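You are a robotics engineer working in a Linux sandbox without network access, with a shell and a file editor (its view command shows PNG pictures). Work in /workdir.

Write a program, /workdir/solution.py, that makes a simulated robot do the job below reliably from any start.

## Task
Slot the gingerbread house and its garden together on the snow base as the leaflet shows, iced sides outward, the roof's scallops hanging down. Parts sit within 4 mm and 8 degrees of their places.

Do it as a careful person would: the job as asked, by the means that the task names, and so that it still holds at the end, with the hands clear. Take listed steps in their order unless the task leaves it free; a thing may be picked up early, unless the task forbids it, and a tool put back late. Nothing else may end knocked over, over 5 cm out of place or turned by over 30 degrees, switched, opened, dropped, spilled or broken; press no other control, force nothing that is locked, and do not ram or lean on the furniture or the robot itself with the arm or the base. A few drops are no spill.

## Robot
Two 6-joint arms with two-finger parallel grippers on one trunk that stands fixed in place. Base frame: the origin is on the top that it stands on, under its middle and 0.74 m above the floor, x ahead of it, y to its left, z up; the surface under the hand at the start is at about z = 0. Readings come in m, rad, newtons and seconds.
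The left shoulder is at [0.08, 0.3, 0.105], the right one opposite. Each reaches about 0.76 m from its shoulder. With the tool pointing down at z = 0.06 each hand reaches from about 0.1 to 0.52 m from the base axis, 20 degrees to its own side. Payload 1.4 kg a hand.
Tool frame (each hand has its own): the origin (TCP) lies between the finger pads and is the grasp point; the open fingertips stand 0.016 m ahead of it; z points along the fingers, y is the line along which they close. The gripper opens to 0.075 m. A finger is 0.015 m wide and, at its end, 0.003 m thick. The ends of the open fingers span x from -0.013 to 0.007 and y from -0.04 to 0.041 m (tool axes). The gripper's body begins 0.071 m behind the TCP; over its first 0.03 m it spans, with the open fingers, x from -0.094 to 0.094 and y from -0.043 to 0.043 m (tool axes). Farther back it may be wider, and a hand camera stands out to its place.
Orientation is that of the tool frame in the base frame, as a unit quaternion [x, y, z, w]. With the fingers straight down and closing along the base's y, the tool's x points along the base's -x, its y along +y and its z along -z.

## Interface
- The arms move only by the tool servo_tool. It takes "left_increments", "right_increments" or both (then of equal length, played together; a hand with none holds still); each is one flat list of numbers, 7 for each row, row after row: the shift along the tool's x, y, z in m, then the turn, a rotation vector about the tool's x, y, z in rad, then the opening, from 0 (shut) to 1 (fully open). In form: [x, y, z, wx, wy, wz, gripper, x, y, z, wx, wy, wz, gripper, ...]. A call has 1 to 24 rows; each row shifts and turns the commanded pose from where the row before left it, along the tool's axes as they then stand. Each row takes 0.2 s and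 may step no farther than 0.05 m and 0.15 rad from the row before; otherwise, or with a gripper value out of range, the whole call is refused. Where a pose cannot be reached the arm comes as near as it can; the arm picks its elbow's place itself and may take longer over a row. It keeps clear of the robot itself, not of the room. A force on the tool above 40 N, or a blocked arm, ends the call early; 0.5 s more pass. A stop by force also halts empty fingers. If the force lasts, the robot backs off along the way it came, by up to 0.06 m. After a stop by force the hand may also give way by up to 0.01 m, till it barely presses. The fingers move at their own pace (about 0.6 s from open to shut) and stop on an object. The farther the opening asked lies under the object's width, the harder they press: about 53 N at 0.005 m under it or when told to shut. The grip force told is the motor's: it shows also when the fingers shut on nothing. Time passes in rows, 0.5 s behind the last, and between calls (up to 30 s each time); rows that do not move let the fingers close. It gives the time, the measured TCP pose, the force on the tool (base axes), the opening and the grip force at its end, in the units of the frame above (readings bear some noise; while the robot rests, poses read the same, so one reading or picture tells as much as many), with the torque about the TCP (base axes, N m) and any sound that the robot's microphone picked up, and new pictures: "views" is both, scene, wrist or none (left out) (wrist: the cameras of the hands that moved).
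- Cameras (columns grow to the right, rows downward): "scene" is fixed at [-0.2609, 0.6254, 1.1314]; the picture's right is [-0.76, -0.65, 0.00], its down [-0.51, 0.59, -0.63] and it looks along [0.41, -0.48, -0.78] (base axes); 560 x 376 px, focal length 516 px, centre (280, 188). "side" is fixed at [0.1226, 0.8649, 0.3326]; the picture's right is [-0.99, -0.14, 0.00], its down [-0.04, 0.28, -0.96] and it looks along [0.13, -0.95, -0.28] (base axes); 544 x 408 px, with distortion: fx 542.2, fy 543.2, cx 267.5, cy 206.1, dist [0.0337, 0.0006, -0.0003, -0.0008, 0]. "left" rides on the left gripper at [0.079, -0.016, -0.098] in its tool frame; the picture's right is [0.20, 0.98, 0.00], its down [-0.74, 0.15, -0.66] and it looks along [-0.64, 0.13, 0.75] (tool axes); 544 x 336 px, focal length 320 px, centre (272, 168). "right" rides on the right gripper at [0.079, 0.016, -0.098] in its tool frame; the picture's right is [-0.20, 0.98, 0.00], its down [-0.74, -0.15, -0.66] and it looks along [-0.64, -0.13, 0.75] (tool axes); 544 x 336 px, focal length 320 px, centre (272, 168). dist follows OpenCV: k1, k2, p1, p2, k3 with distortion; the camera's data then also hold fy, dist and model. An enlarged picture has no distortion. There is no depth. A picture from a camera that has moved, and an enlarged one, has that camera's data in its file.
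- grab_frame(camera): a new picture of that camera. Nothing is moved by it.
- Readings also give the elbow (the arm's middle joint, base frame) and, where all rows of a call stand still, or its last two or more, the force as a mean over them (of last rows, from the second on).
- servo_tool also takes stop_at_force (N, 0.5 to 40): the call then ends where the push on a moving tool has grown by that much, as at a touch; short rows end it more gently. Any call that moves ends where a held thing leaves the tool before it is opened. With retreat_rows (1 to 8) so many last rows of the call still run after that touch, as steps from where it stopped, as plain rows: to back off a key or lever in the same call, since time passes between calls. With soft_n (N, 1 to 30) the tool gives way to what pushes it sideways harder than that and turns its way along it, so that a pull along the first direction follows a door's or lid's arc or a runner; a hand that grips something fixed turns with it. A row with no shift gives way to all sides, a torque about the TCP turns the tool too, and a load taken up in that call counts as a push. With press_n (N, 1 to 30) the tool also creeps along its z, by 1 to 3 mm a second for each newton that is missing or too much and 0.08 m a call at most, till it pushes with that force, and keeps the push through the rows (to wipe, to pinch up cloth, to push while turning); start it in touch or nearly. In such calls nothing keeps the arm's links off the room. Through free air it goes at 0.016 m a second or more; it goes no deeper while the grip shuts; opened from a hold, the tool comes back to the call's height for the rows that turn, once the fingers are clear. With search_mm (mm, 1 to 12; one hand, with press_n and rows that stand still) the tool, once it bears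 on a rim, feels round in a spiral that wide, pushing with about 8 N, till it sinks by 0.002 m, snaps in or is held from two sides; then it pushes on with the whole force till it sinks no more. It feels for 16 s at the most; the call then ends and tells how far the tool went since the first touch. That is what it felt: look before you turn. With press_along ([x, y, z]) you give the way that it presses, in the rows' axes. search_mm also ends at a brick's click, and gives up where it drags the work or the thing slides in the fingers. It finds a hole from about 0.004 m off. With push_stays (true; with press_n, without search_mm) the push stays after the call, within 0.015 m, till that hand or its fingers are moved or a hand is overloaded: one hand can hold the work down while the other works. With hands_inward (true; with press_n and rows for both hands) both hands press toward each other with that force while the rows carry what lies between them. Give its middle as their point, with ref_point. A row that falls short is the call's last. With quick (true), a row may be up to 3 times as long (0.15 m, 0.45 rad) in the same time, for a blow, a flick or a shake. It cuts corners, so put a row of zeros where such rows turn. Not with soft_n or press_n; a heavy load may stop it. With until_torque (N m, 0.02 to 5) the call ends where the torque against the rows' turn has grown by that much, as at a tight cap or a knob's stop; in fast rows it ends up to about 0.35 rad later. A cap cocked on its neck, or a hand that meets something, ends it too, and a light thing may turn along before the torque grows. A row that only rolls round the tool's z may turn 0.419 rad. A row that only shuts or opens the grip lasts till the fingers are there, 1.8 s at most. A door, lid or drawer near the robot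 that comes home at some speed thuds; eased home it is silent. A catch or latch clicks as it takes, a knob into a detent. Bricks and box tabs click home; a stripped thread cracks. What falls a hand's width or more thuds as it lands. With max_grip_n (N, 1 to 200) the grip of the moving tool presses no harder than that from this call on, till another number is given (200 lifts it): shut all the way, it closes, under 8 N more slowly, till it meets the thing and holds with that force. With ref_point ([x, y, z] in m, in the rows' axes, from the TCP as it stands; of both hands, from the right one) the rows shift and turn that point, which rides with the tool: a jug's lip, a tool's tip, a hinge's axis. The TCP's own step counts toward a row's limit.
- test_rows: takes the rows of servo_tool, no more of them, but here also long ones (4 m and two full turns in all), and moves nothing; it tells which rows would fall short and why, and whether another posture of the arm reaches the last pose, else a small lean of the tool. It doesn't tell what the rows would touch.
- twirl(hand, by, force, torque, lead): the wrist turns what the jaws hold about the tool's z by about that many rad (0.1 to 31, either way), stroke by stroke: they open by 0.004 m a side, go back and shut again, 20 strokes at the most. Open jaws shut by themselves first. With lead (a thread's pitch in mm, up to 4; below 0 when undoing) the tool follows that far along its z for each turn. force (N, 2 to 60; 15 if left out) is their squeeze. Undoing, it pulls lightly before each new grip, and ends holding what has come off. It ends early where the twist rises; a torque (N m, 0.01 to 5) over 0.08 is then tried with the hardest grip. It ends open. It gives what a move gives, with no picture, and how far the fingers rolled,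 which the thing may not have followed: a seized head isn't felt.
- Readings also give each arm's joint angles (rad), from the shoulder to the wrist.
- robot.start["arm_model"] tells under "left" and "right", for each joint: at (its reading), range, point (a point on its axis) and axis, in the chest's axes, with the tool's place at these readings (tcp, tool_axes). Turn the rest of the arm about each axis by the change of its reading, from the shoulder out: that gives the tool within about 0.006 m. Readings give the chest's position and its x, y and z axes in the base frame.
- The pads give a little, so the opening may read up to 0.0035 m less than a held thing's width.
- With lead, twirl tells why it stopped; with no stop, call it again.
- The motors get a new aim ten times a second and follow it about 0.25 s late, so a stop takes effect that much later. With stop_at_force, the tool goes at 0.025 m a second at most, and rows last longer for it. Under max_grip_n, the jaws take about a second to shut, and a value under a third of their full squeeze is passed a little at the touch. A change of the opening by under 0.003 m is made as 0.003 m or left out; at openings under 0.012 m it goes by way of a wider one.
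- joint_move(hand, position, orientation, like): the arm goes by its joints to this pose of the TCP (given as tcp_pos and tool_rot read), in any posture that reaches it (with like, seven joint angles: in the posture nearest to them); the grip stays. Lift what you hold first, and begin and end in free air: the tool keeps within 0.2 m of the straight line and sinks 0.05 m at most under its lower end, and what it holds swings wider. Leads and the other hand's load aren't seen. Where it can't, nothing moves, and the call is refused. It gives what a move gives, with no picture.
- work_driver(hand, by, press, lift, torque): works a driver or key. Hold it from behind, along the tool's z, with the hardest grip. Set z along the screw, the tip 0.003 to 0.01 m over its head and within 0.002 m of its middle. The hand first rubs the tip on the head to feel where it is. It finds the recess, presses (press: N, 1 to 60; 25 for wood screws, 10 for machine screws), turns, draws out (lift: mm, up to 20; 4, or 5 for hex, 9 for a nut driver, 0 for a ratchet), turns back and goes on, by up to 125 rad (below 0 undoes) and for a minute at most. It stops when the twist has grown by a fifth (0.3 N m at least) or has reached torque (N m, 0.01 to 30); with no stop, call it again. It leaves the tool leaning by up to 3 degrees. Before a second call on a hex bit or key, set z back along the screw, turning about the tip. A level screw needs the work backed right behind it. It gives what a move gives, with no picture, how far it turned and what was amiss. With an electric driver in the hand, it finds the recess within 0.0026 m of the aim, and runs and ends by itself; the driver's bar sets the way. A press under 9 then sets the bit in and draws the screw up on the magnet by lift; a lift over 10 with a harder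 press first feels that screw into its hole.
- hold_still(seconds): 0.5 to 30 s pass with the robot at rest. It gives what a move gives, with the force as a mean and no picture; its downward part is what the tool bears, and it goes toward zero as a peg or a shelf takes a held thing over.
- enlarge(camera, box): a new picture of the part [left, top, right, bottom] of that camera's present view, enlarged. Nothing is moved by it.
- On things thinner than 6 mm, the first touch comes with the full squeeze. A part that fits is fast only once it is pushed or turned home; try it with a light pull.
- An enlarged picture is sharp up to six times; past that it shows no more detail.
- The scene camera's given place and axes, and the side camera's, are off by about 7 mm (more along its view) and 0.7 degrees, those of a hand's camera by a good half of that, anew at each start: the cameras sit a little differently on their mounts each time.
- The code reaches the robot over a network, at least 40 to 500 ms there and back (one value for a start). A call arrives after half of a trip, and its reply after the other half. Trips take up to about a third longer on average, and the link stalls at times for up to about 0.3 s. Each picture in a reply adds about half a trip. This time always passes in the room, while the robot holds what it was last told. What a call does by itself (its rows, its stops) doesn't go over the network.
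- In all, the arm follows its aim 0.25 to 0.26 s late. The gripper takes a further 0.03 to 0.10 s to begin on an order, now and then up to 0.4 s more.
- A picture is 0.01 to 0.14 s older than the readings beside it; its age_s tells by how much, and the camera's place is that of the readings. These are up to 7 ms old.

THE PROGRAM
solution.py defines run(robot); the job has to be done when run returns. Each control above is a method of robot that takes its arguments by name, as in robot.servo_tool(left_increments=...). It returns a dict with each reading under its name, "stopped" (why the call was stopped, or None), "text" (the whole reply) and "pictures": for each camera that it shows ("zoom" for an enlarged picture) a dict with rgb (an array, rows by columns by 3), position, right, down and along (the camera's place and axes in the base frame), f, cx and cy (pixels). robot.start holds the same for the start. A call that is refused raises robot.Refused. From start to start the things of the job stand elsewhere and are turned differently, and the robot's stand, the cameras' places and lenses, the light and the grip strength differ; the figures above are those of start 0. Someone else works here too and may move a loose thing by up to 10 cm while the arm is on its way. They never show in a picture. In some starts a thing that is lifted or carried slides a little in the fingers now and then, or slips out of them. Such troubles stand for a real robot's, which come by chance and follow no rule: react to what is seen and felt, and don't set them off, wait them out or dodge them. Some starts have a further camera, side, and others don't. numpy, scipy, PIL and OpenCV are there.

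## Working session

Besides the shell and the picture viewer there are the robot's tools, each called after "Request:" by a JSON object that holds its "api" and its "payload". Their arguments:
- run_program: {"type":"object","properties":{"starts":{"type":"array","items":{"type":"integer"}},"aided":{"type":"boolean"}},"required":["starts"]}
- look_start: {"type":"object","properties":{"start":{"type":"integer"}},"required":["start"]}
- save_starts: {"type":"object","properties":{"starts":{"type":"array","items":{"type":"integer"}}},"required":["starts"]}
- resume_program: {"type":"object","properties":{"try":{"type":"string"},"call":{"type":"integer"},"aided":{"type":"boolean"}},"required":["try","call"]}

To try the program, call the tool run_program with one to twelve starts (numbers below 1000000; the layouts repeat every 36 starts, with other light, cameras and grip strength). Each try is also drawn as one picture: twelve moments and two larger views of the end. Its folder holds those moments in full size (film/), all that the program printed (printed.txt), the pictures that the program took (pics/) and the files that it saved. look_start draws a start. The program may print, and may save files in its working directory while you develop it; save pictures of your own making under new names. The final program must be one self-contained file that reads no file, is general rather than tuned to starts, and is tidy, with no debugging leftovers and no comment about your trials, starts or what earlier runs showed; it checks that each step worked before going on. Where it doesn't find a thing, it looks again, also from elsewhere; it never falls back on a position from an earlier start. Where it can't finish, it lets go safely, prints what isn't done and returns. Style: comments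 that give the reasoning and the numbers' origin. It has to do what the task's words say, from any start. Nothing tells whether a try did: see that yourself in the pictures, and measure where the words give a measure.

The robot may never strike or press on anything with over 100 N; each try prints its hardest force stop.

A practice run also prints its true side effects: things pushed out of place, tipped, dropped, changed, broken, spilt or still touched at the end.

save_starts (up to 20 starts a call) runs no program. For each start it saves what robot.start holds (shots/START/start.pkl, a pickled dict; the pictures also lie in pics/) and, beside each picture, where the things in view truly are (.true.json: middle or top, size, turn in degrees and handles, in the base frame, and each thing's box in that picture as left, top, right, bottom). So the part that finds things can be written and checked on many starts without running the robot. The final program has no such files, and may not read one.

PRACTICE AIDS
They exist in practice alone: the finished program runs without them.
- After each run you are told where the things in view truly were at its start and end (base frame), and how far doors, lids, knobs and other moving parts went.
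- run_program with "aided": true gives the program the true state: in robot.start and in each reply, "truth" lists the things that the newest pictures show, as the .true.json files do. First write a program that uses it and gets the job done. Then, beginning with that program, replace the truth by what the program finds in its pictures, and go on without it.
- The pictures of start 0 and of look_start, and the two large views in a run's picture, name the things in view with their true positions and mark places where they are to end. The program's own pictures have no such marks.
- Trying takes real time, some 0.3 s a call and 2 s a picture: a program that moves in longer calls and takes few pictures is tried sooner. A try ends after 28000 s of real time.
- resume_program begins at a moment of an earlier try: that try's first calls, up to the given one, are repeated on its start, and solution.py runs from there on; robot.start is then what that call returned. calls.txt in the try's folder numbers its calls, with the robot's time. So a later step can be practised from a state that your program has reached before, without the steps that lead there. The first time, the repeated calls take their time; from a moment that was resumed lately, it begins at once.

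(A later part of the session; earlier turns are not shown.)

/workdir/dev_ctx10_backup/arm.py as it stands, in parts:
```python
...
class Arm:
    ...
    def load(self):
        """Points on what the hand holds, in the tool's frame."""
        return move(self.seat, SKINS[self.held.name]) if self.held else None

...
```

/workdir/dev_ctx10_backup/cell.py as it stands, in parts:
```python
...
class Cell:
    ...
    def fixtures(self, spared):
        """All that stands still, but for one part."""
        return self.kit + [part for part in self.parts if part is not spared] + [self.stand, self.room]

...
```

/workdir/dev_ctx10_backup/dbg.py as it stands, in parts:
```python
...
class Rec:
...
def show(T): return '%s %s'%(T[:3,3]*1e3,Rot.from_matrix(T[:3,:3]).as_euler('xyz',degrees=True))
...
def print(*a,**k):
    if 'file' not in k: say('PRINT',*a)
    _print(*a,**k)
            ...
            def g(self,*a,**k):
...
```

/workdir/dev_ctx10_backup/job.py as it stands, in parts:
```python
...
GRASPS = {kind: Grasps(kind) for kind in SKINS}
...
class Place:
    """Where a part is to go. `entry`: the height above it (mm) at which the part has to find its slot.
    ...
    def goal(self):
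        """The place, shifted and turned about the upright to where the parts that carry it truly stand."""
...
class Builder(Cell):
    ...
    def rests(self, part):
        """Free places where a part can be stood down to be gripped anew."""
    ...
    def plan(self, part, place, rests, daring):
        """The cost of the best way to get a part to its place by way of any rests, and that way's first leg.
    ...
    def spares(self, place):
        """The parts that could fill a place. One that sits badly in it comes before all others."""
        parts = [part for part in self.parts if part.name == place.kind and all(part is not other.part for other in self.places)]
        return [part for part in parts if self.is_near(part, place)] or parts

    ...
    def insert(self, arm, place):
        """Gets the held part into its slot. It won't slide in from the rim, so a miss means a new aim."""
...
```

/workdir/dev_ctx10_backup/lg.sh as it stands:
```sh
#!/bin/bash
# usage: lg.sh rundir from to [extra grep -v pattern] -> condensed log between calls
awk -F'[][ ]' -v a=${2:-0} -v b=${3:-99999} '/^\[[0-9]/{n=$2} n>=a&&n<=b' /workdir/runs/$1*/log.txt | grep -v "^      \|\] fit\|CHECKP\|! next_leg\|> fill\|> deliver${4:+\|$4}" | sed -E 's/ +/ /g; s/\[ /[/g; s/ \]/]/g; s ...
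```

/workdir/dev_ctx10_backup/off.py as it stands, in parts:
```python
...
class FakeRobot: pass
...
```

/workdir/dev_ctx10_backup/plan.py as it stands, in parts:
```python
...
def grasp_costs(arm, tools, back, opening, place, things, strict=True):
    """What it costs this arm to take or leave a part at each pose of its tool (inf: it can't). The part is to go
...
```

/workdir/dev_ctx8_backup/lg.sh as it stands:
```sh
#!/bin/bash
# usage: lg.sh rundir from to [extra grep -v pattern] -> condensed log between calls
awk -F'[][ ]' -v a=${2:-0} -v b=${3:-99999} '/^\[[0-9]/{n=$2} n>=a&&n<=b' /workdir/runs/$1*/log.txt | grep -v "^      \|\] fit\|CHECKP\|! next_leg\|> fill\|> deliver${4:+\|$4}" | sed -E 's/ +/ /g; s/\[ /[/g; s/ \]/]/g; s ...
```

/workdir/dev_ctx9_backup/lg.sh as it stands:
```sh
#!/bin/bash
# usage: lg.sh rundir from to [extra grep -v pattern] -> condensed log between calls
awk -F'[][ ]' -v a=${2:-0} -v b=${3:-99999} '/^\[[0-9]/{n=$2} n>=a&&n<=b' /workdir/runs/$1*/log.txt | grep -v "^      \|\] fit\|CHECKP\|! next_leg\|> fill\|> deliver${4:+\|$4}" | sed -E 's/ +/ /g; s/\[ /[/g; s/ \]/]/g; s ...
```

```bash
cd /workdir/runs/054_start6; awk -F'[][ ]' -v a=1195 -v b=1280 '/^\[[0-9]/{n=$2} n>=a&&n<=b' log.txt | grep "\] fit\|polish.*gum\|likeness\|gumdrop 0" | cut -c1-170 | head -50
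```

```text
[1197 2263] fit 216 1.1s x2 share 0.27 | left f320 0.85 d[-0.5  0.7 -0.  -0.4 -4.1  2.6] | right f1219 0.62 d[ 0.6 -1.1 -1.   5.7  3.9  3.9] | right f320 0.80 d[ 0.6 -1.1
      gumdrop 0.27 at [367.8  24.4 159.3] [ 1.7  0.4 -0.4] sd [ 0.3  0.2  0.3  8.4 27.9  4. ]
[1203 2278] fit 217 1.2s x2 share 0.12 | left f320 0.81 d[ 0.3 -0.3  0.3  0.9  0.2 -0.7] | right f673 0.73 d[ 0.4  0.7 -0.2 -3.8  1.8  2.1] | right f320 0.77 d[ 0.4  0.7 
      gumdrop 0.12 at [366.6  25.2 158.1] [ 1.9  0.6 -0.3] sd [ 0.4  0.3  0.9  9.4 32.   4. ]
[1208 2285] fit 218 1.1s x2 share 0.25 | left f320 0.81 d[ 0.4 -0.2  0.1  0.3  0.9 -1.1] | right f723 0.73 d[ 0.5  0.9  0.2 -1.8  1.3  1.4] | right f320 0.76 d[ 0.5  0.9 
      gumdrop 0.25 at [367.5  25.8 155.8] [ 2.1  0.3 -0.3] sd [ 0.3  0.2  0.6  8.4 28.6  4. ]
[1216 2292] fit 219 1.1s x2 share 0.08 | left f320 0.82 d[ 0.8 -0.8  0.2  1.6  1.4 -2.1] | right f726 0.72 d[ 0.2 -0.1 -0.  -0.4  0.4  0.1] | right f320 0.76 d[ 0.2 -0.1 
      gumdrop 0.08 at [367.5  24.9 154.3] [ 0.5 -0.2 -0.2] sd [ 0.4  0.3  0.8  6.2 18.3  4. ]
[1229 2311] fit 220 1.0s x2 share 0.15 | left f320 0.82 d[-0.  -0.4  0.5  1.  -0.8  0.4] | right f729 0.74 d[ 0.2 -0.2 -0.1  0.1 -0.4  0.6] | right f320 0.74 d[ 0.2 -0.2 
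      gumdrop 0.15 at [362.4  32.9 158. ] [ 3.3  1.1 -0.2] sd [ 0.3  0.3  0.4  6.1 17.5  4. ]
[1243 2335] fit 221 1.1s x2 share 0.26 | left f320 0.80 d[-0.5 -0.1 -0.8  0.4 10.5 -2.2] | right f742 0.47 d[ 0.1 -1.3  0.3 -2.4 -0.  -1.4] | right f320 0.62 d[ 0.1 -1.3 
      gumdrop 0.26 at [371.2  30.  144.9] [ 5.9 -0.6 -0. ] sd [ 0.4  0.2  0.5  6.3 18.5  4. ]
[1248 2344] fit 222 1.1s x2 share 0.25 | left f320 0.88 d[-0.6 -0.6  0.3  2.1  1.6 -0.7] | right f743 0.59 d[-0.1 -0.7  0.2 -1.5  0.1 -0.9] | right f320 0.73 d[-0.1 -0.7 
      gumdrop 0.10 at [367.3  26.5 141.2] [0.  0.  0.1] sd [ 0.8  0.4  0.4 25.  45.7 29.6]
[1253 2354] fit 223 0.1s x1 share 0.00 | left f320 0.77 d[-0.3  0.1  0.4 -0.8  3.8 -0.8]
[1258 2364] fit 224 0.1s x1 share 0.00 | left f320 0.71 d[ 0.9 -0.8 -0.2  2.9  2.9  3.9]
[1258 2365] polish 225 gumdrop 0.28 x2 [365.8  26.7 141.1] [ 0.   0.  -0.1]
[1258 2365]   > likeness (0) gumdrop [365.8  26.7 141.1] [ 0.   0.  -0.1] 0.41
[1262 2371] fit 226 0.1s x1 share 0.00 | left f320 0.74 d[ 0.2  1.   0.8 -5.6  2.3 -1.5]
[1266 2376] fit 227 0.1s x1 share 0.00 | left f320 0.81 d[-0.5 -0.1  0.2  0.9  1.   0.6]
[1272 2386] fit 228 0.1s x1 share 0.00 | right f320 0.73 d[-0.5 -0.7  0.2  2.2 -1.9 -0.6]
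[1276 2392] fit 229 0.1s x1 share 0.00 | right f320 0.70 d[ 0.2  0.8  0.3 -1.3  1.1  1.5]
[1276 2394] polish 237 gumdrop 0.79 x1 [428.4  26.7 140.8] [-0.3 -0.6  0.1]
[1276 2394] polish 238 gumdrop 0.30 x2 [365.8  26.7 141.1] [ 0.   0.  -0.1]
[1276 2395]   > likeness (0) gumdrop [365.8  26.7 141.1] [ 0.   0.  -0.1] 0.37
[1276 2395]   > likeness (0) stick [302.5  50.6  16.6] [ 0.3 -0.1 -0. ] 0.11
[1276 2395]   > likeness (0) stick [302.4  -1.5  17.3] [-0.1 -0.3 -0. ] 0.14
```

```bash
cd /workdir/runs/054_start6; python3 -c "
import cv2,numpy as np
ims=[cv2.imread('f%03d.jpg'%n) for n in (216,219,221,225)]
W=max(i.shape[1] for i in ims)
cv2.imwrite('/tmp/a.jpg',np.vstack([np.pad(i,((0,0),(0,W-i.shape[1]),(0,0))) for i in ims]))"
```

```text
(no output)
```

View /tmp/a.jpg

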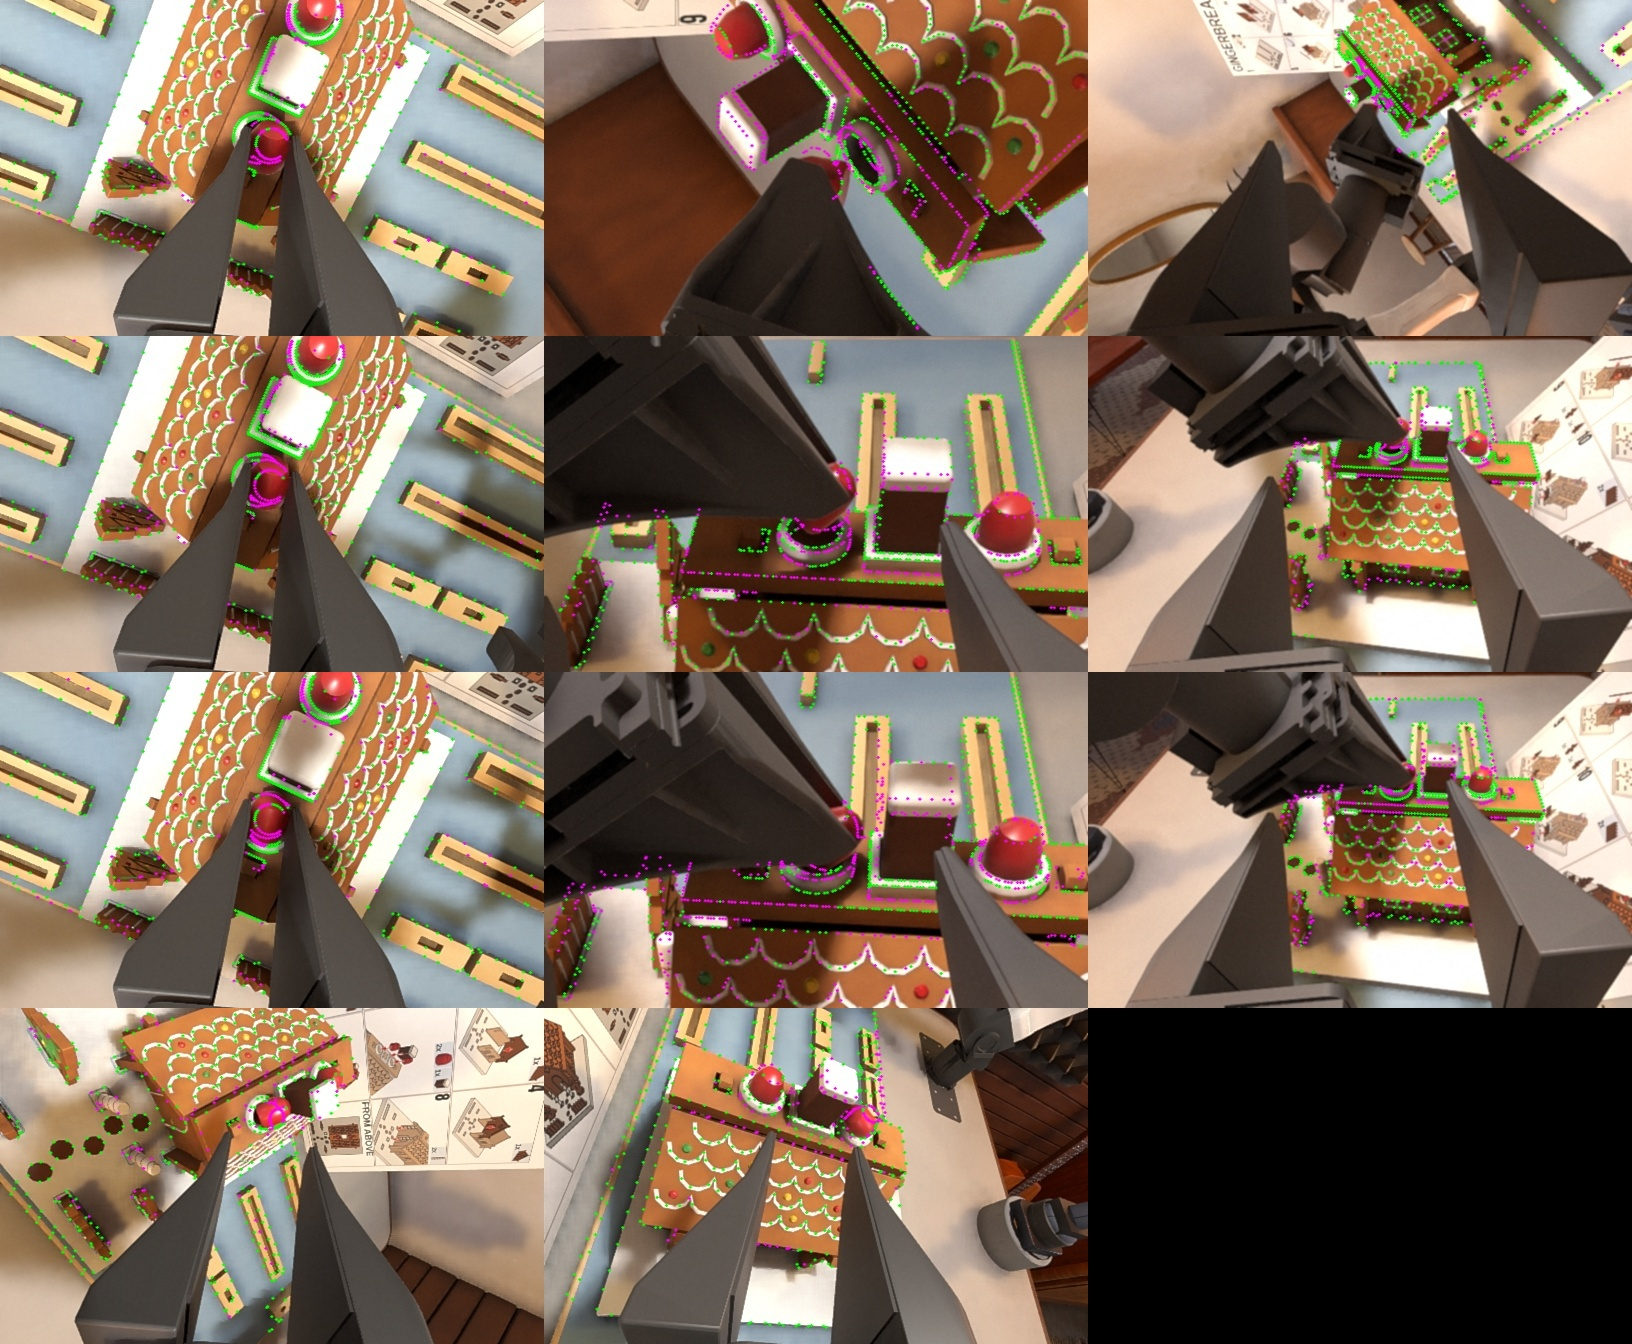

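```bash
cd /workdir/dev; cat vision.py
```

```text
from shape import *
#--
# ---------------------------------------------------------------------------------------------------------------
# Seeing: a model's edges are fitted to a picture's, and its colours are voted on.
# ---------------------------------------------------------------------------------------------------------------
SEEN = 0.45  # a fit is believed from this share of edges on; chance gives up to about 0.35


class Thing:
    """A shape at a pose in the kit's frame. A rough thing only hides others; its edges are not fitted."""

    def __init__(self, name, shape, T=None, rough=False):
        self.name, self.shape, self.rough = name, shape, rough
        self.T = np.eye(4) if T is None else T


class View:
    """A picture. Its camera sits at `eye` on the thing `mount`."""

    def __init__(self, picture, mount, eye=np.eye(4)):
        self.mount, self.eye, self.rgb = mount, eye, picture['rgb']
        self.f, self.c = picture['f'], np.array([picture['cx'], picture['cy']]) - 0.5
        self.size = np.array(self.rgb.shape[1::-1])
        if picture.get('dist') is not None:
            lens = np.array([[self.f, 0, self.c[0]], [0, picture.get('fy', self.f), self.c[1]], [0, 0, 1]])
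            self.rgb = cv2.undistort(self.rgb, lens, np.array(picture['dist']), None, lens * [[1] * 3, [1, self.f / lens[1, 1], 1], [1] * 3])
        self.log = np.log(self.rgb.astype(np.float32) + 12)

    @property
    def T(self):
        return self.mount.T @ self.eye

    def fix(self):
        """Takes the camera off its mount, so that the picture stays good when the arm has gone on."""
        self.mount, self.eye = Thing('camera', None, self.T), np.eye(4)
        return self

    def project(self, points):
        p = move(inv(self.T), points)
        return p[..., :2] / np.maximum(p[..., 2:], 1e-4) * self.f + self.c, p[..., 2]

    def rays(self, pixels):
        d = np.concatenate([(pixels - self.c) / self.f, np.ones_like(pixels[..., :1])], -1)
        return d @ self.T[:3, :3].T

    def sample(self, pixels, blur=0.0):
        image = cv2.GaussianBlur(self.log, (0, 0), blur) if blur else self.log
        return cv2.remap(image, pixels.astype(np.float32), None, cv2.INTER_LINEAR, borderMode=cv2.BORDER_REPLICATE)


def camera_pose(picture):
    return pose(Rot.from_matrix(np.array([picture['right'], picture['down'], picture['along']]).T).as_matrix(),
                picture['position'])


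class Caster:
    """Tells for any pixels of a view which thing is seen there, how far off and in about what colour."""

    def __init__(self, view, things):
        self.view = view
        eye = inv(view.T)
        quads, colours, owners, unknown = [], [], [], []
        for k, thing in enumerate(things):
            shape = thing.shape
            up = shape.normals @ thing.T[2, :3]
            quads.append(move(eye @ thing.T, shape.quads))
            # The light comes from above: upright faces get about 0.6 of the brightness of level ones.
            colours.append(LOG_COLOUR[shape.materials] + np.log(0.6 + 0.4 * np.sqrt(np.maximum(up, 0)) + 0.15 * np.minimum(up, 0))[:, None])
            owners.append(np.full(len(up), k))
            unknown.append(shape.materials == UNKNOWN)
        q = np.concatenate(quads)
        normal = np.cross(q[:, 2] - q[:, 0], q[:, 3] - q[:, 1])
        offset = np.einsum('ij,ij->i', normal, q[:, 0])
        ahead = q[..., 2] > 1e-3
        px = q[..., :2] / np.maximum(q[..., 2:], 1e-3) * view.f + view.c
        low = np.where(ahead.all(1)[:, None], px.min(1), -1e9)
        high = np.where(ahead.all(1)[:, None], px.max(1), 1e9)
        keep = (offset < -1e-14) & ahead.any(1) & (high > -20).all(1) & (low < view.size + 20).all(1)
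        q, self.low, self.high = q[keep], low[keep], high[keep]
        self.planes = np.concatenate([np.cross(np.roll(q, -1, 1), q), (normal[keep] / offset[keep, None])[:, None]], 1)
        self.colours = np.vstack([np.concatenate(colours)[keep], LOG_COLOUR[MATERIALS.index('table')]])
        self.owners = np.append(np.concatenate(owners)[keep], -1)
        self.unknown = np.append(np.concatenate(unknown)[keep], False)

    def cast(self, pixels):
        """Face (-1 for none) and depth for each pixel. Pixels are taken tile by tile, with the faces near the tile."""
        flat = pixels.reshape(-1, 2)
        rays = np.c_[(flat - self.view.c) / self.view.f, np.ones(len(flat))]
        face, depth = np.full(len(flat), -1), np.full(len(flat), 9.0)
        tile = (np.floor(flat / 40) @ (1, 1000)).astype(int)
        order = np.argsort(tile, kind='stable')
        for group in np.split(order, np.nonzero(np.diff(tile[order]))[0] + 1) if len(flat) else []:
            near = np.nonzero((self.high >= flat[group].min(0)).all(1) & (self.low <= flat[group].max(0)).all(1))[0]
            if len(near):
                d = (self.planes[near].reshape(-1, 3) @ rays[group].T).reshape(len(near), 5, -1)
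                nearness = np.where(d[:, :4].min(1) >= -1e-13, d[:, 4], 0)
                best, value = nearness.argmax(0), nearness.max(0)
                face[group] = np.where(value > 0, near[best], -1)
                depth[group] = 1 / np.maximum(value, 1 / 9)
        return face.reshape(pixels.shape[:-1]), depth.reshape(pixels.shape[:-1])


class Probes:
    """Points on the visible edges. Across each, the colours that the model predicts are slid along the picture's;
    `score` holds how well they agree at each offset. Comparing logarithms less their mean drops light and colour cast."""
    STEP, HALF = 0.5, 7

    def __init__(self, view, things, reach, scale=1.0, dense=(), most=500):
        self.view, self.scale = view, scale
        caster = Caster(view, things)
        points, along, owner = self.edge_points(view, things, scale, dense)
        px, z = view.project(points)
        keep = (z > 0.02) & (px > 4 * scale).all(1) & (px < view.size - 1 - 4 * scale).all(1)
        points, along, owner, px, z = points[keep], along[keep], owner[keep], px[keep], z[keep]
        tangent = view.project(points + 1e-4 * along)[0] - px
        normal = tangent[:, ::-1] * (1, -1) / np.maximum(np.linalg.norm(tangent, axis=1), 1e-12)[:, None]
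        depth = caster.cast(px[:, None] + normal[:, None] * np.array([-0.02, 0.02])[:, None])[1]
        seen = np.nonzero(depth.min(1) > z - 0.0012)[0]
        special = np.isin(owner[seen], [k for k, thing in enumerate(things) if thing in dense])
        seen = np.concatenate([part[np.linspace(0, len(part) - 1, min(most, len(part))).astype(int)]
                               for part in (seen[special], seen[~special])])
        points, owner, px, normal = points[seen], owner[seen], px[seen], normal[seen]

        fine = (np.arange(-2 * self.HALF - 5, 2 * self.HALF + 5) + 0.5) * self.STEP * scale / 2
        faces = caster.cast(px[:, None] + normal[:, None] * fine[:, None])[0]
        blur = np.exp(-0.5 * ((fine - np.arange(-self.HALF, self.HALF + 1)[:, None] * self.STEP * scale) / (0.75 * scale)) ** 2)
        # Light is blurred before the camera's gamma of 2.2, so the brighter side of an edge spreads.
        template = np.log((blur / blur.sum(1)[:, None]) @ np.exp(2.2 * caster.colours[faces])) / 2.2
        template = self.emphasise(template - template.mean(1, keepdims=True))
        strength = np.sqrt((template ** 2).sum(2).mean(1))
        keep = (strength > 0.03) & ~caster.unknown[faces].any(1)
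        self.owner, self.px, self.normal = owner[keep], px[keep], normal[keep]
        template, strength = template[keep], strength[keep]
        self.things = things
        self.local = points[keep]
        for k in np.unique(self.owner):
            self.local[self.owner == k] = move(inv(things[k].T), self.local[self.owner == k])

        self.count = int(np.ceil(reach / (self.STEP * scale)))
        self.offsets = np.arange(-self.count, self.count + 1) * self.STEP * scale
        self.score = np.zeros((len(self.px), len(self.offsets)))
        if len(self.px):
            s = np.arange(-self.count - self.HALF, self.count + self.HALF + 1) * self.STEP * scale
            line = self.px[:, None] + self.normal[:, None] * s[:, None]
            aside = self.normal[:, None, ::-1] * (1, -1) * scale
            seen = sum(view.sample(line + k * aside, 0.5 * scale if scale > 1 else 0) for k in (-1, 0, 1)) / 3
            window = np.lib.stride_tricks.sliding_window_view(self.emphasise(seen), 2 * self.HALF + 1, axis=1)
            window = window - window.mean(3, keepdims=True)
            norms = [np.sqrt((part ** 2).sum(2).mean(1))[:, None] + 1e-9 for part in (template[..., :1], template[..., 1:])]
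            products = np.einsum('ndcw,nwc->ndc', window, template) / window.shape[3]
            bright, hue = products[..., 0] / norms[0], products[..., 1:].sum(2) / norms[1]
            # A shadow may turn the step in brightness round. That is forgiven where the hue tells the sides apart, but
            # then the hue's step has to be there. An edge far fainter than the model's, or than the grain, counts little.
            hued = np.minimum(norms[1] / 0.15, 1)
            energy = (window ** 2).sum(2).mean(2) - hued * np.minimum(bright, 0) ** 2 + (0.02 + 0.2 * strength[:, None]) ** 2
            self.score = np.hypot(np.maximum(bright, 0), np.maximum(hue, 0)) / np.sqrt(energy)
            self.score *= 1 - 0.6 * hued * np.clip(1 - 2 * hue / norms[1], 0, 1)

    @staticmethod
    def emphasise(log_rgb):
        """Brightness and two axes of hue. Shade changes brightness more than hue, so brightness gets half the weight."""
        return log_rgb @ np.array([[0.29, 0.71, 0.41], [0.29, 0, -0.82], [0.29, -0.71, 0.41]])

    @staticmethod
    def edge_points(view, things, scale, dense):
        points, along, owner = [np.zeros((0, 3))], [np.zeros((0, 3))], [np.zeros(0, int)]
        for k, thing in enumerate(things):
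            shape = thing.shape
            if thing.rough or not len(shape.edges):
                continue
            sight = move(inv(thing.T), view.T[:3, 3]) - shape.edges.mean(1)
            distance = np.linalg.norm(sight, axis=1)
            facing = np.einsum('esk,ek->es', shape.sides, sight) / distance[:, None]
            flat = np.einsum('ek,ek->e', shape.sides[:, 0], shape.sides[:, 1]) > 0.999
            shown = np.choose(shape.kinds, [facing.max(1) > np.where(flat, 0.25, 0.01), facing.prod(1) < 0, facing.min(1) > 0.2])
            a, d = shape.edges[shown, 0], np.diff(shape.edges[shown], axis=1)[:, 0]
            length = np.linalg.norm(np.cross(d, sight[shown]), axis=1) / distance[shown] ** 2 * view.f
            n = np.where(length > 2 * scale, np.ceil(length / ((3 if thing in dense else 6) * scale)), 0).astype(int)
            edge = np.repeat(np.arange(len(n)), n)
            share = (np.arange(n.sum()) - np.repeat(np.cumsum(n) - n, n) + 0.5) / n[edge]
            points.append(move(thing.T, a[edge] + share[:, None] * d[edge]))
            along.append(d[edge] / np.linalg.norm(d[edge], axis=1)[:, None] @ thing.T[:3, :3].T)
            owner.append(np.full(len(edge), k))
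        return np.concatenate(points), np.concatenate(along), np.concatenate(owner)

    def linearise(self, free):
        """Where the points now lie along their lines, and how that changes with a small move of each free thing."""
        world = np.empty_like(self.local)
        for k in np.unique(self.owner):
            world[self.owner == k] = move(self.things[k].T, self.local[self.owner == k])
        view = self.view
        px, z = view.project(world)
        gradient = np.c_[self.normal * view.f, -np.einsum('ij,ij->i', self.normal, px - view.c)] / z[:, None]
        gradient = gradient @ view.T[:3, :3].T
        J = np.zeros((len(px), 6 * len(free)))
        for k, thing in enumerate(free):
            rows = np.ones(len(px), bool) if thing is view.mount else \
                self.owner == (self.things.index(thing) if thing in self.things else -1)
            g = gradient[rows] @ thing.T[:3, :3] * (-1 if thing is view.mount else 1)
            J[rows, 6 * k:6 * k + 6] = np.c_[g, np.cross(move(inv(thing.T), world[rows]), g)]
        return np.einsum('ij,ij->i', self.normal, px - self.px), J

    def peaks(self, at, spread):
        """For each point the best match near `at`: its offset and its score."""
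        s = self.score
        is_peak = np.zeros(s.shape, bool)
        is_peak[:, 1:-1] = (s[:, 1:-1] >= s[:, :-2]) & (s[:, 1:-1] > s[:, 2:])
        merit = is_peak * s ** 4 / (1 + ((self.offsets - at[:, None]) / spread) ** 2)
        best = np.clip(merit.argmax(1), 1, s.shape[1] - 2)
        rows = np.arange(len(s))
        a, b, c = s[rows, best - 1], s[rows, best], s[rows, best + 1]
        shift = np.clip(0.5 * (a - c) / np.minimum(a - 2 * b + c, -1e-9), -0.5, 0.5)
        return self.offsets[best] + shift * self.STEP * self.scale, b * is_peak[rows, best]


class Tie:
    """What is known beforehand: `thing` lies at T in the frame of `base` (None: the kit's), give or take
    `spread` (m and rad, along and about the axes of the frame `about`, given in the thing's own)."""

    def __init__(self, thing, base, T, spread, about=np.eye(4)):
        self.thing, self.base, self.T, self.about = thing, base, T, about
        self.weight = np.diag(1 / np.array(spread)) if np.ndim(spread) == 1 else np.linalg.inv(np.linalg.cholesky(spread))

    def linearise(self, free):
        expected = (self.T if self.base is None else self.base.T @ self.T) @ self.about
        frame = self.thing.T @ self.about
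        J = np.zeros((6, 6 * len(free)))
        for k, thing in enumerate(free):
            if thing is self.thing or thing is self.base:
                J[:, 6 * k:6 * k + 6] = adjoint(inv(frame) @ thing.T) * (1 if thing is self.thing else -1)
        return self.weight @ twist(inv(expected) @ frame), self.weight @ J


class Fit:
    """Moves the things and cameras that have ties till the model's edges lie on the pictures' edges.
    `scenes` pairs each view with the things that it may show."""

    def __init__(self, scenes, ties):
        self.scenes, self.ties, self.free = scenes, ties, [tie.thing for tie in ties]
        self.random = np.random.default_rng(0)
        self.probes, self.covariance = [], None

    def prior(self):
        terms = [tie.linearise(self.free) for tie in self.ties]
        return np.concatenate([t[0] for t in terms]), np.vstack([t[1] for t in terms])

    def step(self, change):
        for k, thing in enumerate(self.free):
            thing.T = thing.T @ screw(change[6 * k:6 * k + 6])

    def probe(self, reaches):
        self.probes = [Probes(view, things, max(reach, 5), max(1.0, reach / 12), self.free)
                       for (view, things), reach in zip(self.scenes, reaches)]

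    def search(self, rounds=5, tries=600):
        """Draws poses from the prior and narrows in on those whose edges score best, to get past false minima."""
        r, P = self.prior()
        covariance = np.linalg.inv(P.T @ P)
        lines = [(p, *p.linearise(self.free)) for p in self.probes if len(p.px)]
        mean = np.zeros(len(covariance))
        best = mean
        for k in range(rounds):
            draws = mean + self.random.standard_normal((tries, len(mean))) @ np.linalg.cholesky(covariance).T
            draws[0] = best
            total = -1.5 * ((r + draws @ P.T) ** 2).sum(1)
            for p, at, J in lines:
                width = max(1, 2 * (rounds - k) - 1)
                table = cv2.blur(cv2.dilate(p.score ** 4, np.ones((1, width))), (width, 1))
                index = np.clip(np.rint((at + draws @ J.T) / (p.STEP * p.scale)).astype(int) + p.count, 0, 2 * p.count)
                total += table[np.arange(len(at)), index].sum(1)
            elite = draws[np.argsort(-total)[:tries // 15]]
            best, mean = elite[0], elite.mean(0)
            covariance = 0.15 * covariance + np.cov(elite.T)
        self.step(best)

    def descend(self, spreads):
        for spread in spreads:
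            r, P = self.prior()
            H, g = P.T @ P, P.T @ r
            for p in self.probes:
                if len(p.px):
                    at, J = p.linearise(self.free)
                    found, score = p.peaks(at, spread * p.scale)
                    # Neighbouring points share their errors, so each counts as good to a whole pixel only.
                    w = score ** 4 / (1 + ((found - at) / (spread * p.scale)) ** 2) ** 2 / p.scale ** 2
                    H += J.T @ (J * w[:, None])
                    g += J.T @ (w * (at - found))
            self.covariance = np.linalg.inv(H)
            self.step(-self.covariance @ g)

    def run(self):
        """Goes from coarse to fine, beginning with as many pixels as the ties leave the edges free to be off."""
        self.probe(np.zeros(len(self.scenes)))
        P = self.prior()[1]
        covariance = np.linalg.inv(P.T @ P)
        slopes = [p.linearise(self.free)[1] for p in self.probes]
        reaches = np.array([np.percentile(np.sqrt(np.sum(J @ covariance * J, 1)), 90) if len(J) else 0 for J in slopes])
        reaches = np.minimum(2.5 * reaches, 60)
        while reaches.max() > 6:
            self.probe(reaches)
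            self.search()
            self.descend((2.5, 2, 1.5, 1.2))
            reaches /= 2.5
            if reaches.max() <= 6:
                self.probe(reaches)
        self.descend((2, 1.5, 1, 0.8, 0.7, 0.7))
        return self

    def support(self, thing=None, view=None):
        """What share of the points in sight on the thing (None: on all that is not free) lies on an edge in the
        pictures. Five more points count as misses, since a handful proves nothing."""
        good = [np.zeros(5)]
        for p in self.probes:
            if len(p.px) and view in (None, p.view):
                at = p.linearise([])[0]
                found, score = p.peaks(at, 1.0)
                mine = np.array([t is thing if thing else t not in self.free for t in p.things])[p.owner]
                good.append(((score > 0.65) & (np.abs(found - at) < 1.2))[mine])
        return np.concatenate(good).mean()

    def spread(self, thing):
        """The covariance of a free thing's pose."""
        k = 6 * self.free.index(thing)
        return self.covariance[k:k + 6, k:k + 6]


def fit_part(scenes, focus, ties=()):
    """A fit in which one part matters, whose tie is `focus`. If few of its edges are found, it is sought again four
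    times as far afield. That finds chance likenesses too, so it has to do clearly better."""
    ties, results = [focus, *ties], []
    before = [tie.thing.T for tie in ties]
    for _ in range(2):
        fit = Fit(scenes, ties).run()
        share = fit.support(focus.thing)
        if share > 0.55 and not results or results and share > max(SEEN, results[0][1] + 0.15):
            return fit, share
        results.append((fit, share, [tie.thing.T for tie in ties]))
        focus.weight = focus.weight / 4
        for tie, T in zip(ties, before):
            tie.thing.T = T
    fit, share, poses = results[0]
    for tie, T in zip(ties, poses):
        tie.thing.T = T
    return fit, share


class Glance:
    """A picture beside what the model expects in it, to tell by colour what else is there. It works on every other pixel.
    The first of the things is the room. What lies beyond it, or has no known colour, is left out."""

    def __init__(self, view, things):
        self.view, caster = view, Caster(view, things)
        pixels = np.stack(np.meshgrid(*(np.arange(0.0, n - 1, 2) for n in view.size)), -1)
        faces, depth = caster.cast(pixels)
        hidden = cv2.dilate((caster.unknown[faces] | (faces < 0)).astype(np.uint8), np.ones((5, 5))) > 0
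        self.depth = np.where(hidden, 0, depth)
        seen, self.expected = Probes.emphasise(view.sample(pixels, 0.7)), Probes.emphasise(caster.colours[faces])
        # The kit, or the table where little of the kit shows, gives the light's brightness and cast.
        kit = ~hidden & (caster.owners[faces] > 0)
        known = kit if kit.mean() > 0.08 else ~hidden
        self.seen = seen - (np.median((seen - self.expected)[known], axis=0) if known.any() else 0)
        # The model may be a pixel or two off.
        self.misfit = np.min([self.distance(self.seen, np.roll(self.expected, (i, j), (0, 1))) for i in (-1, 1) for j in (-1, 1)], 0)

    @staticmethod
    def distance(seen, colour):
        """A squared distance of colours. Shade and gloss change a colour's brightness and purity much, its hue little."""
        hue, brighter = colour[..., 1:] @ (1, 1j) + 1e-6, (seen - colour)[..., 0]
        off = (seen - colour)[..., 1:] @ (1, 1j) * np.abs(hue) / hue
        return (brighter / np.where(brighter > 0, 0.45, 0.7)) ** 2 + (off.real / (0.13 + 0.12 * np.abs(hue))) ** 2 + (off.imag / 0.06) ** 2

    def votes(self, spots, poses):
        """For each pose of a shape's spots: the sum of votes (1: it looks like the shape, -1: like what else would be
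        there) and their weight, which is about 1 for a shape in full view against another colour."""
        points, normals, materials = spots
        world = move(poses, points)
        px, z = self.view.project(world)
        column, row = np.moveaxis(np.rint(np.clip(px, -2, self.view.size) / 2).astype(int), -1, 0)
        inside = (row >= 0) & (row < len(self.depth)) & (column >= 0) & (column < self.depth.shape[1]) & (z > 0.03)
        pixel = row * inside, column * inside
        sight = self.view.T[:3, 3] - world
        facing = (normals @ np.swapaxes(poses[..., :3, :3], -1, -2) * sight).sum(-1) / np.linalg.norm(sight, axis=-1)
        matt, glossy = (Probes.emphasise(np.log(0.8 * np.exp(LOG_COLOUR[materials]) + white)) for white in (0, 40))
        weight = 4 * np.maximum(facing, 0) * (inside & (z < self.depth[pixel] + 0.004))
        weight *= np.minimum(self.distance(self.expected[pixel], matt) / 3, 1)
        own = np.minimum(self.distance(self.seen[pixel], matt), self.distance(self.seen[pixel], glossy))
        return (weight * np.tanh((np.minimum(self.misfit[pixel], 9) - own) / 3)).mean(-1), weight.mean(-1)


def vote(glances, spots, poses):
    """The mean vote of several pictures. A vote of 0 counts with them, so that a glimpse doesn't decide."""
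    votes, weight = np.sum([glance.votes(spots, poses) for glance in glances], 0)
    return votes / (weight + 1)
```

```bash
cd /tmp; cat r1.py; python3 r1.py 2>&1 | tail -20; cd /workdir/dev; ./lg.sh 054_start7 440 490 | tail -12; cat off.py
```

```text
import sys,glob,warnings; sys.path.insert(0,'/workdir/dev'); warnings.simplefilter('ignore')
from off import *
from builtins import print
def balls(hand,q,op):
    fr=links(hand,q);g=gripper_balls(hand,op);f=fr[LINK_BALLS[:,0]]
    a=(f[:,:3,:3]@LINK_BALLS[:,1:4,None])[...,0]/1000+f[:,:3,3]
    return np.vstack([a,move(fr[6],g[:,:3])]),np.r_[LINK_BALLS[:,4]/1000,g[:,3]]
def gapsof(r):
    B={h:balls(h,np.delete(r[h+'_joint angles'],2),r[h+'_opening']) for h in SIDE}
    D=cdist(B['left'][0],B['right'][0])-B['left'][1][:,None]-B['right'][1];i,j=np.unravel_index(D.argmin(),D.shape)
    P={h:POLE.distance(B[h][0],np.full(len(B[h][0]),1.))-B[h][1] for h in SIDE}
    return D.min()*1e3,i,j,{h:(round(P[h][2:].min()*1e3),int(P[h][2:].argmin()+2),(B[h][0][P[h][2:].argmin()+2]*1e3).round()) for h in SIDE}
ok=[];okp=[]
for d in sorted(glob.glob('/workdir/runs/05[014]_start*')):
    if not os.path.exists(d+'/calls.pkl'): continue
    L=pickle.load(open(d+'/calls.pkl','rb'));last=None
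    for n,name,k,r in L:
        if name!='servo_tool': continue
        h='left' if 'left_increments' in k else 'right'
        g,i,j,P=gapsof(r)
        if 'out of reach' in r['text']:
            t=[l for l in r['text'].splitlines() if 'out of reach' in l][0];why=t[t.index('(row'):].split(': ')[1][:38]
            key=(why,round(g/5))
            if key!=last: print(d[-7:],n,h,why,'arm gap %.0f balls %d %d'%(g,i,j),'pole',P[h])
            last=key
        else: ok.append((round(g),int(i),int(j)));okp.append((P[h][0],P[h][1],tuple(P[h][2])))
print(sorted(set(ok))[:40]);print([(a,b,np.array(c).astype(int).tolist()) for a,b,c in sorted(set(okp))[:200:14]])
_start0 2951 left joint 4 at its end (1 is at the should arm gap 72 balls 37 11 pole (138, 26, array([ -4., 185., 451.]))
_start0 3014 left the arm would meet the other arm; shor arm gap 8 balls 34 11 pole (180, 26, array([ 37., 223., 290.]))
start16 1616 left the arm can't take that pose from this arm gap 88 balls 38 12 pole (219, 26, array([ 76., 250., 332.]))
start16 1010 left the arm can't take that pose from this arm gap 109 balls 38 12 pole (224, 2, array([ 43., 306., 137.]))
_start0 1059 left the arm would meet the other arm; shor arm gap 15 balls 157 11 pole (94, 38, array([ 59.,  78., 327.]))
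_start0 1142 left the arm would meet the other arm; shor arm gap 11 balls 133 9 pole (53, 130, array([ 27.,  40., 362.]))
_start6 640 left the arm would meet the robot's body; s arm gap 1 balls 13 2 pole (26, 7, array([ 59.,  39., 325.]))
_start6 680 left the arm would meet the robot's body; s arm gap -4 balls 13 2 pole (30, 7, array([ 66.,  31., 315.]))
_start6 1104 left the arm would meet the robot's body; s arm gap 2 balls 13 3 pole (25, 7, array([ 56.,  43., 330.]))
[(-6, 13, 1), (-5, 13, 1), (-5, 13, 2), (-4, 13, 1), (-4, 13, 2), (-3, 13, 2), (-2, 13, 2), (-1, 13, 1), (-1, 13, 2), (0, 13, 1), (0, 13, 2), (0, 13, 3), (1, 13, 2), (1, 13, 3), (2, 13, 2), (2, 13, 3), (2, 34, 13), (3, 13, 2), (5, 34, 12), (6, 157, 26), (7, 157, 26), (8, 6, 13), (9, 15, 13), (9, 38, 11), (9, 190, 13), (10, 6, 13), (10, 11, 13), (10, 15, 13), (10, 17, 26), (10, 38, 11), (10, 158, 13), (11, 13, 13), (11, 17, 26), (11, 156, 17), (11, 157, 26), (11, 158, 17), (12, 13, 3), (12, 34, 141), (12, 157, 26), (12, 158, 13)]
[(1, 26, [15, -50, 132]), (18, 15, [51, -87, 80]), (23, 26, [27, -63, 208]), (25, 7, [57, 41, 326]), (26, 11, [44, -47, 390]), (30, 26, [21, 78, 148]), (32, 7, [67, 33, 317]), (36, 13, [-36, 105, 294]), (39, 26, [39, -79, 151]), (45, 26, [62, 61, 171]), (48, 26, [16, 97, 143]), (51, 26, [56, 75, 194]), (55, 26, [53, 83, 197]), (58, 218, [44, 47, 264]), (62, 11, [102, 24, 257])]
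473 > look (3) l tips [-0.5 1. 4.7 -0.5 0.9 5.] rot [0.3 0.1 0.1] F5.2 f[-0.2 -0.7 -0.3] 0.77
479 > look (3) l tips [0.4 0.3 5.4 0.4 0.2 5.3] rot [0.2 -0.1 0.] F4.5 f[-1.2 1.3 -0.4] 0.75
481 > dip (1) l tips [-0.1 -0.3 -0.3 -0.1 -0.2 1.] rot [0.4 0.7 -0.1] F5.1 f[-2.7 0.5 0.7] 
484 > look (3) l tips [0.2 -0.1 0. 0.2 -0.5 0.7] rot [0.3 0.4 0.2] F5.1 f[-2.7 0.5 0.7] 0.81
484 > insert (19) l tips [0.2 -0.1 0. 0.2 -0.5 0.7] rot [0.3 0.4 0.2] F5.1 f[-2.7 0.5 0.7] True
486 SLIDEMISS 4.9 left None [-0.1 -0.8 -2.9]
489 > inspect (3) left tcp [383.6 25.9 143.9] [-135.6 -0.9 -179.8] open 20.9 F0.0 
489 ===== ridge
489 > next_leg (0) ridge 
489 PRINT ridge: no part was found that a hand can take there
489 ===== left stick
489 > next_leg (0) left stick right [385. -345. 12.] [0. 0. 0.] -> left stick [302. 51. 17.] [0. 0. 0.] grasp [-0.8 -1.3 47.8] [180. -15. 60.] w10
# offline helper: a fake robot from a saved start
from dbg import *
class FakeRobot: pass
def fake(s):
    r=FakeRobot();r.start=pickle.load(open(f'/workdir/shots/{s}/start.pkl','rb'))
    c=Builder(r);c.locate(r.start['pictures']);return c
import dbg
from v import sheet
def refit(d,n):
    c,views,a,k=load(f'/workdir/runs/{d}/f{n:03d}.pkl',FakeRobot())
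    return c,views,a,k
def wire(view,things,box,scale,only=None):
    """crop with thin model edges"""
    x0,y0,x1,y1=box
    im=cv2.resize(np.ascontiguousarray(view.rgb[y0:y1,x0:x1,::-1]),None,fx=scale,fy=scale,interpolation=cv2.INTER_CUBIC)
    pts,al,ow=Probes.edge_points(view,things,.35,[])
    px,z=view.project(pts);ok=(px>(x0,y0)).all(1)&(px<(x1,y1)).all(1)&(z>.02);px=px[ok];z=z[ok]
    dep=Caster(view,things).cast(px[:,None]+np.array([[.03,.02],[-.03,-.02],[.02,-.03],[-.02,.03]]))[1].max(1)
    for q in px[dep>z-.0012]: cv2.circle(im,tuple(np.rint(((q-(x0,y0)+.5)*scale-.5)*16).astype(int)),10,(0,255,0),-1,cv2.LINE_AA,4)
    return im
```

```bash
cat > /tmp/p7.py <<'E'
import sys,glob,warnings; sys.path.insert(0,'/workdir/dev'); warnings.simplefilter('ignore')
from off import *
from builtins import print
for d in ('054_start7','054_start6','054_start1','054_start0'):
    n,(b,)=load(f'/workdir/runs/{d}/c_06.pkl',FakeRobot())
    place=b.places[6];part=b.spares(place)[0];g=GRASPS['ridge']
    print(d,'stand',show(b.stand.T),'ridge',show(part.T),'goal',show(place.goal()))
    things=b.fixtures(part)
    for name,stop in [('origin',Place('origin','ridge',part.T,0)),('goal',place)]+[(show(r.T),r) for r in b.rests(part)]:
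        c=[grasp_costs(a,stop.goal()@g.poses,g.back,g.opening,stop,things).min(0) for a in b.arms.values()]
        print('  ',name,[(int(np.isfinite(x).sum()),round(float(x.min()),2)) for x in c])
    print('  plan',b.plan(part,place,b.rests(part),0)[0],'offsets',b.arms['left'].errors[0]*1e3,b.arms['left'].errors[3]*1e3)
E
cd /tmp; python3 p7.py
```

```text
054_start7 stand [-3.7  5.4  0. ] [ 0.  -0.  -0.1] ridge [300. 392.  19.] [0. 0. 0.] goal [394.1  24.1 133.7] [0.  0.  0.4]
   origin [(172, 0.0), (0, inf)]
   goal [(8, 1.07), (8, 1.07)]
   [275. 230.  21.] [  0.   0. -25.] [(23, 0.03), (0, inf)]
   [275. 230.  21.] [0. 0. 0.] [(119, 0.0), (0, inf)]
   [275. 230.  21.] [ 0.  0. 25.] [(39, 0.03), (6, 0.39)]
   [427. 230.  21.] [  0.   0. -25.] [(30, 0.0), (0, inf)]
   [427. 230.  21.] [0. 0. 0.] [(90, 0.0), (0, inf)]
   [427. 230.  21.] [ 0.  0. 25.] [(26, 0.0), (0, inf)]
   [ 437. -190.   21.] [  0.   0. -25.] [(6, 1.0), (29, 0.01)]
  plan inf offsets [  7.5   3.4  -4.5 -48.4  29.6 -22.2] [ -7.2  -8.5  -1.2  -1.2 -17.9  -0.5]
054_start6 stand [-0.  -2.2  0. ] [ 0.  0. -0.] ridge [300. 392.  19.] [0. 0. 0.] goal [394.3  25.2 133.7] [0.  0.  0.8]
   origin [(172, 0.0), (0, inf)]
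   goal [(12, 0.89), (8, 0.94)]
   [275. 230.  21.] [  0.   0. -25.] [(22, 0.03), (0, inf)]
   [275. 230.  21.] [0. 0. 0.] [(132, 0.0), (0, inf)]
   [275. 230.  21.] [ 0.  0. 25.] [(38, 0.03), (6, 0.39)]
   [427. 230.  21.] [  0.   0. -25.] [(27, 0.0), (0, inf)]
   [427. 230.  21.] [0. 0. 0.] [(85, 0.0), (0, inf)]
   [427. 230.  21.] [ 0.  0. 25.] [(24, 0.0), (0, inf)]
   [ 437. -190.   21.] [  0.   0. -25.] [(0, inf), (21, 0.0)]
   [ 437. -190.   21.] [0. 0. 0.] [(0, inf), (57, 0.0)]
   [ 437. -190.   21.] [ 0.  0. 25.] [(0, inf), (13, 0.0)]
  plan 7.382930558267333 offsets [ -6.1   2.   -2.3   3.3 -42.8   6.5] [  3.3   5.3  -3.8   1.7 -15.3   3.6]
054_start1 stand [-8.4 -2.5 -0. ] [-0.   0.  -0.4] ridge [300. 392.  19.] [0. 0. 0.] goal [395.7  25.  133.5] [0.  0.  0.5]
   origin [(173, 0.0), (0, inf)]
   goal [(18, 1.02), (8, 1.1)]
   [275. 230.  21.] [  0.   0. -25.] [(26, 0.03), (0, inf)]
   [275. 230.  21.] [0. 0. 0.] [(129, 0.0), (0, inf)]
   [275. 230.  21.] [ 0.  0. 25.] [(38, 0.03), (6, 0.39)]
   [427. 230.  21.] [  0.   0. -25.] [(29, 0.0), (0, inf)]
   [427. 230.  21.] [0. 0. 0.] [(82, 0.0), (0, inf)]
   [427. 230.  21.] [ 0.  0. 25.] [(23, 0.0), (0, inf)]
   [ 437. -190.   21.] [  0.   0. -25.] [(0, inf), (22, 0.0)]
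  plan 6.307318934370674 offsets [-0.5  6.8 -3.3 37.8 27.9 46.2] [ 16.1   4.2  -3.7  -1.3 -20.3  -6. ]
054_start0 stand [-1.2  4.   0. ] [0.  0.  0.1] ridge [300. 392.  19.] [0. 0. 0.] goal [394.1  24.  133.7] [ 0.   0.  -0.1]
   origin [(178, 0.0), (0, inf)]
   goal [(18, 1.15), (16, 1.18)]
   [275. 230.  21.] [  0.   0. -25.] [(33, 0.03), (0, inf)]
   [275. 230.  21.] [0. 0. 0.] [(125, 0.0), (0, inf)]
   [275. 230.  21.] [ 0.  0. 25.] [(43, 0.03), (6, 0.39)]
   [427. 230.  21.] [  0.   0. -25.] [(32, 0.0), (0, inf)]
   [427. 230.  21.] [0. 0. 0.] [(86, 0.0), (0, inf)]
   [427. 230.  21.] [ 0.  0. 25.] [(28, 0.0), (0, inf)]
   [ 437. -190.   21.] [  0.   0. -25.] [(0, inf), (21, 0.0)]
   [ 437. -190.   21.] [0. 0. 0.] [(0, inf), (63, 0.0)]
  plan 6.911681761239308 offsets [  7.3   7.4  -6.5  14.5  34.1 -11.6] [  4.7  -6.   -2.8  -1.  -17.1  -5.9]
```

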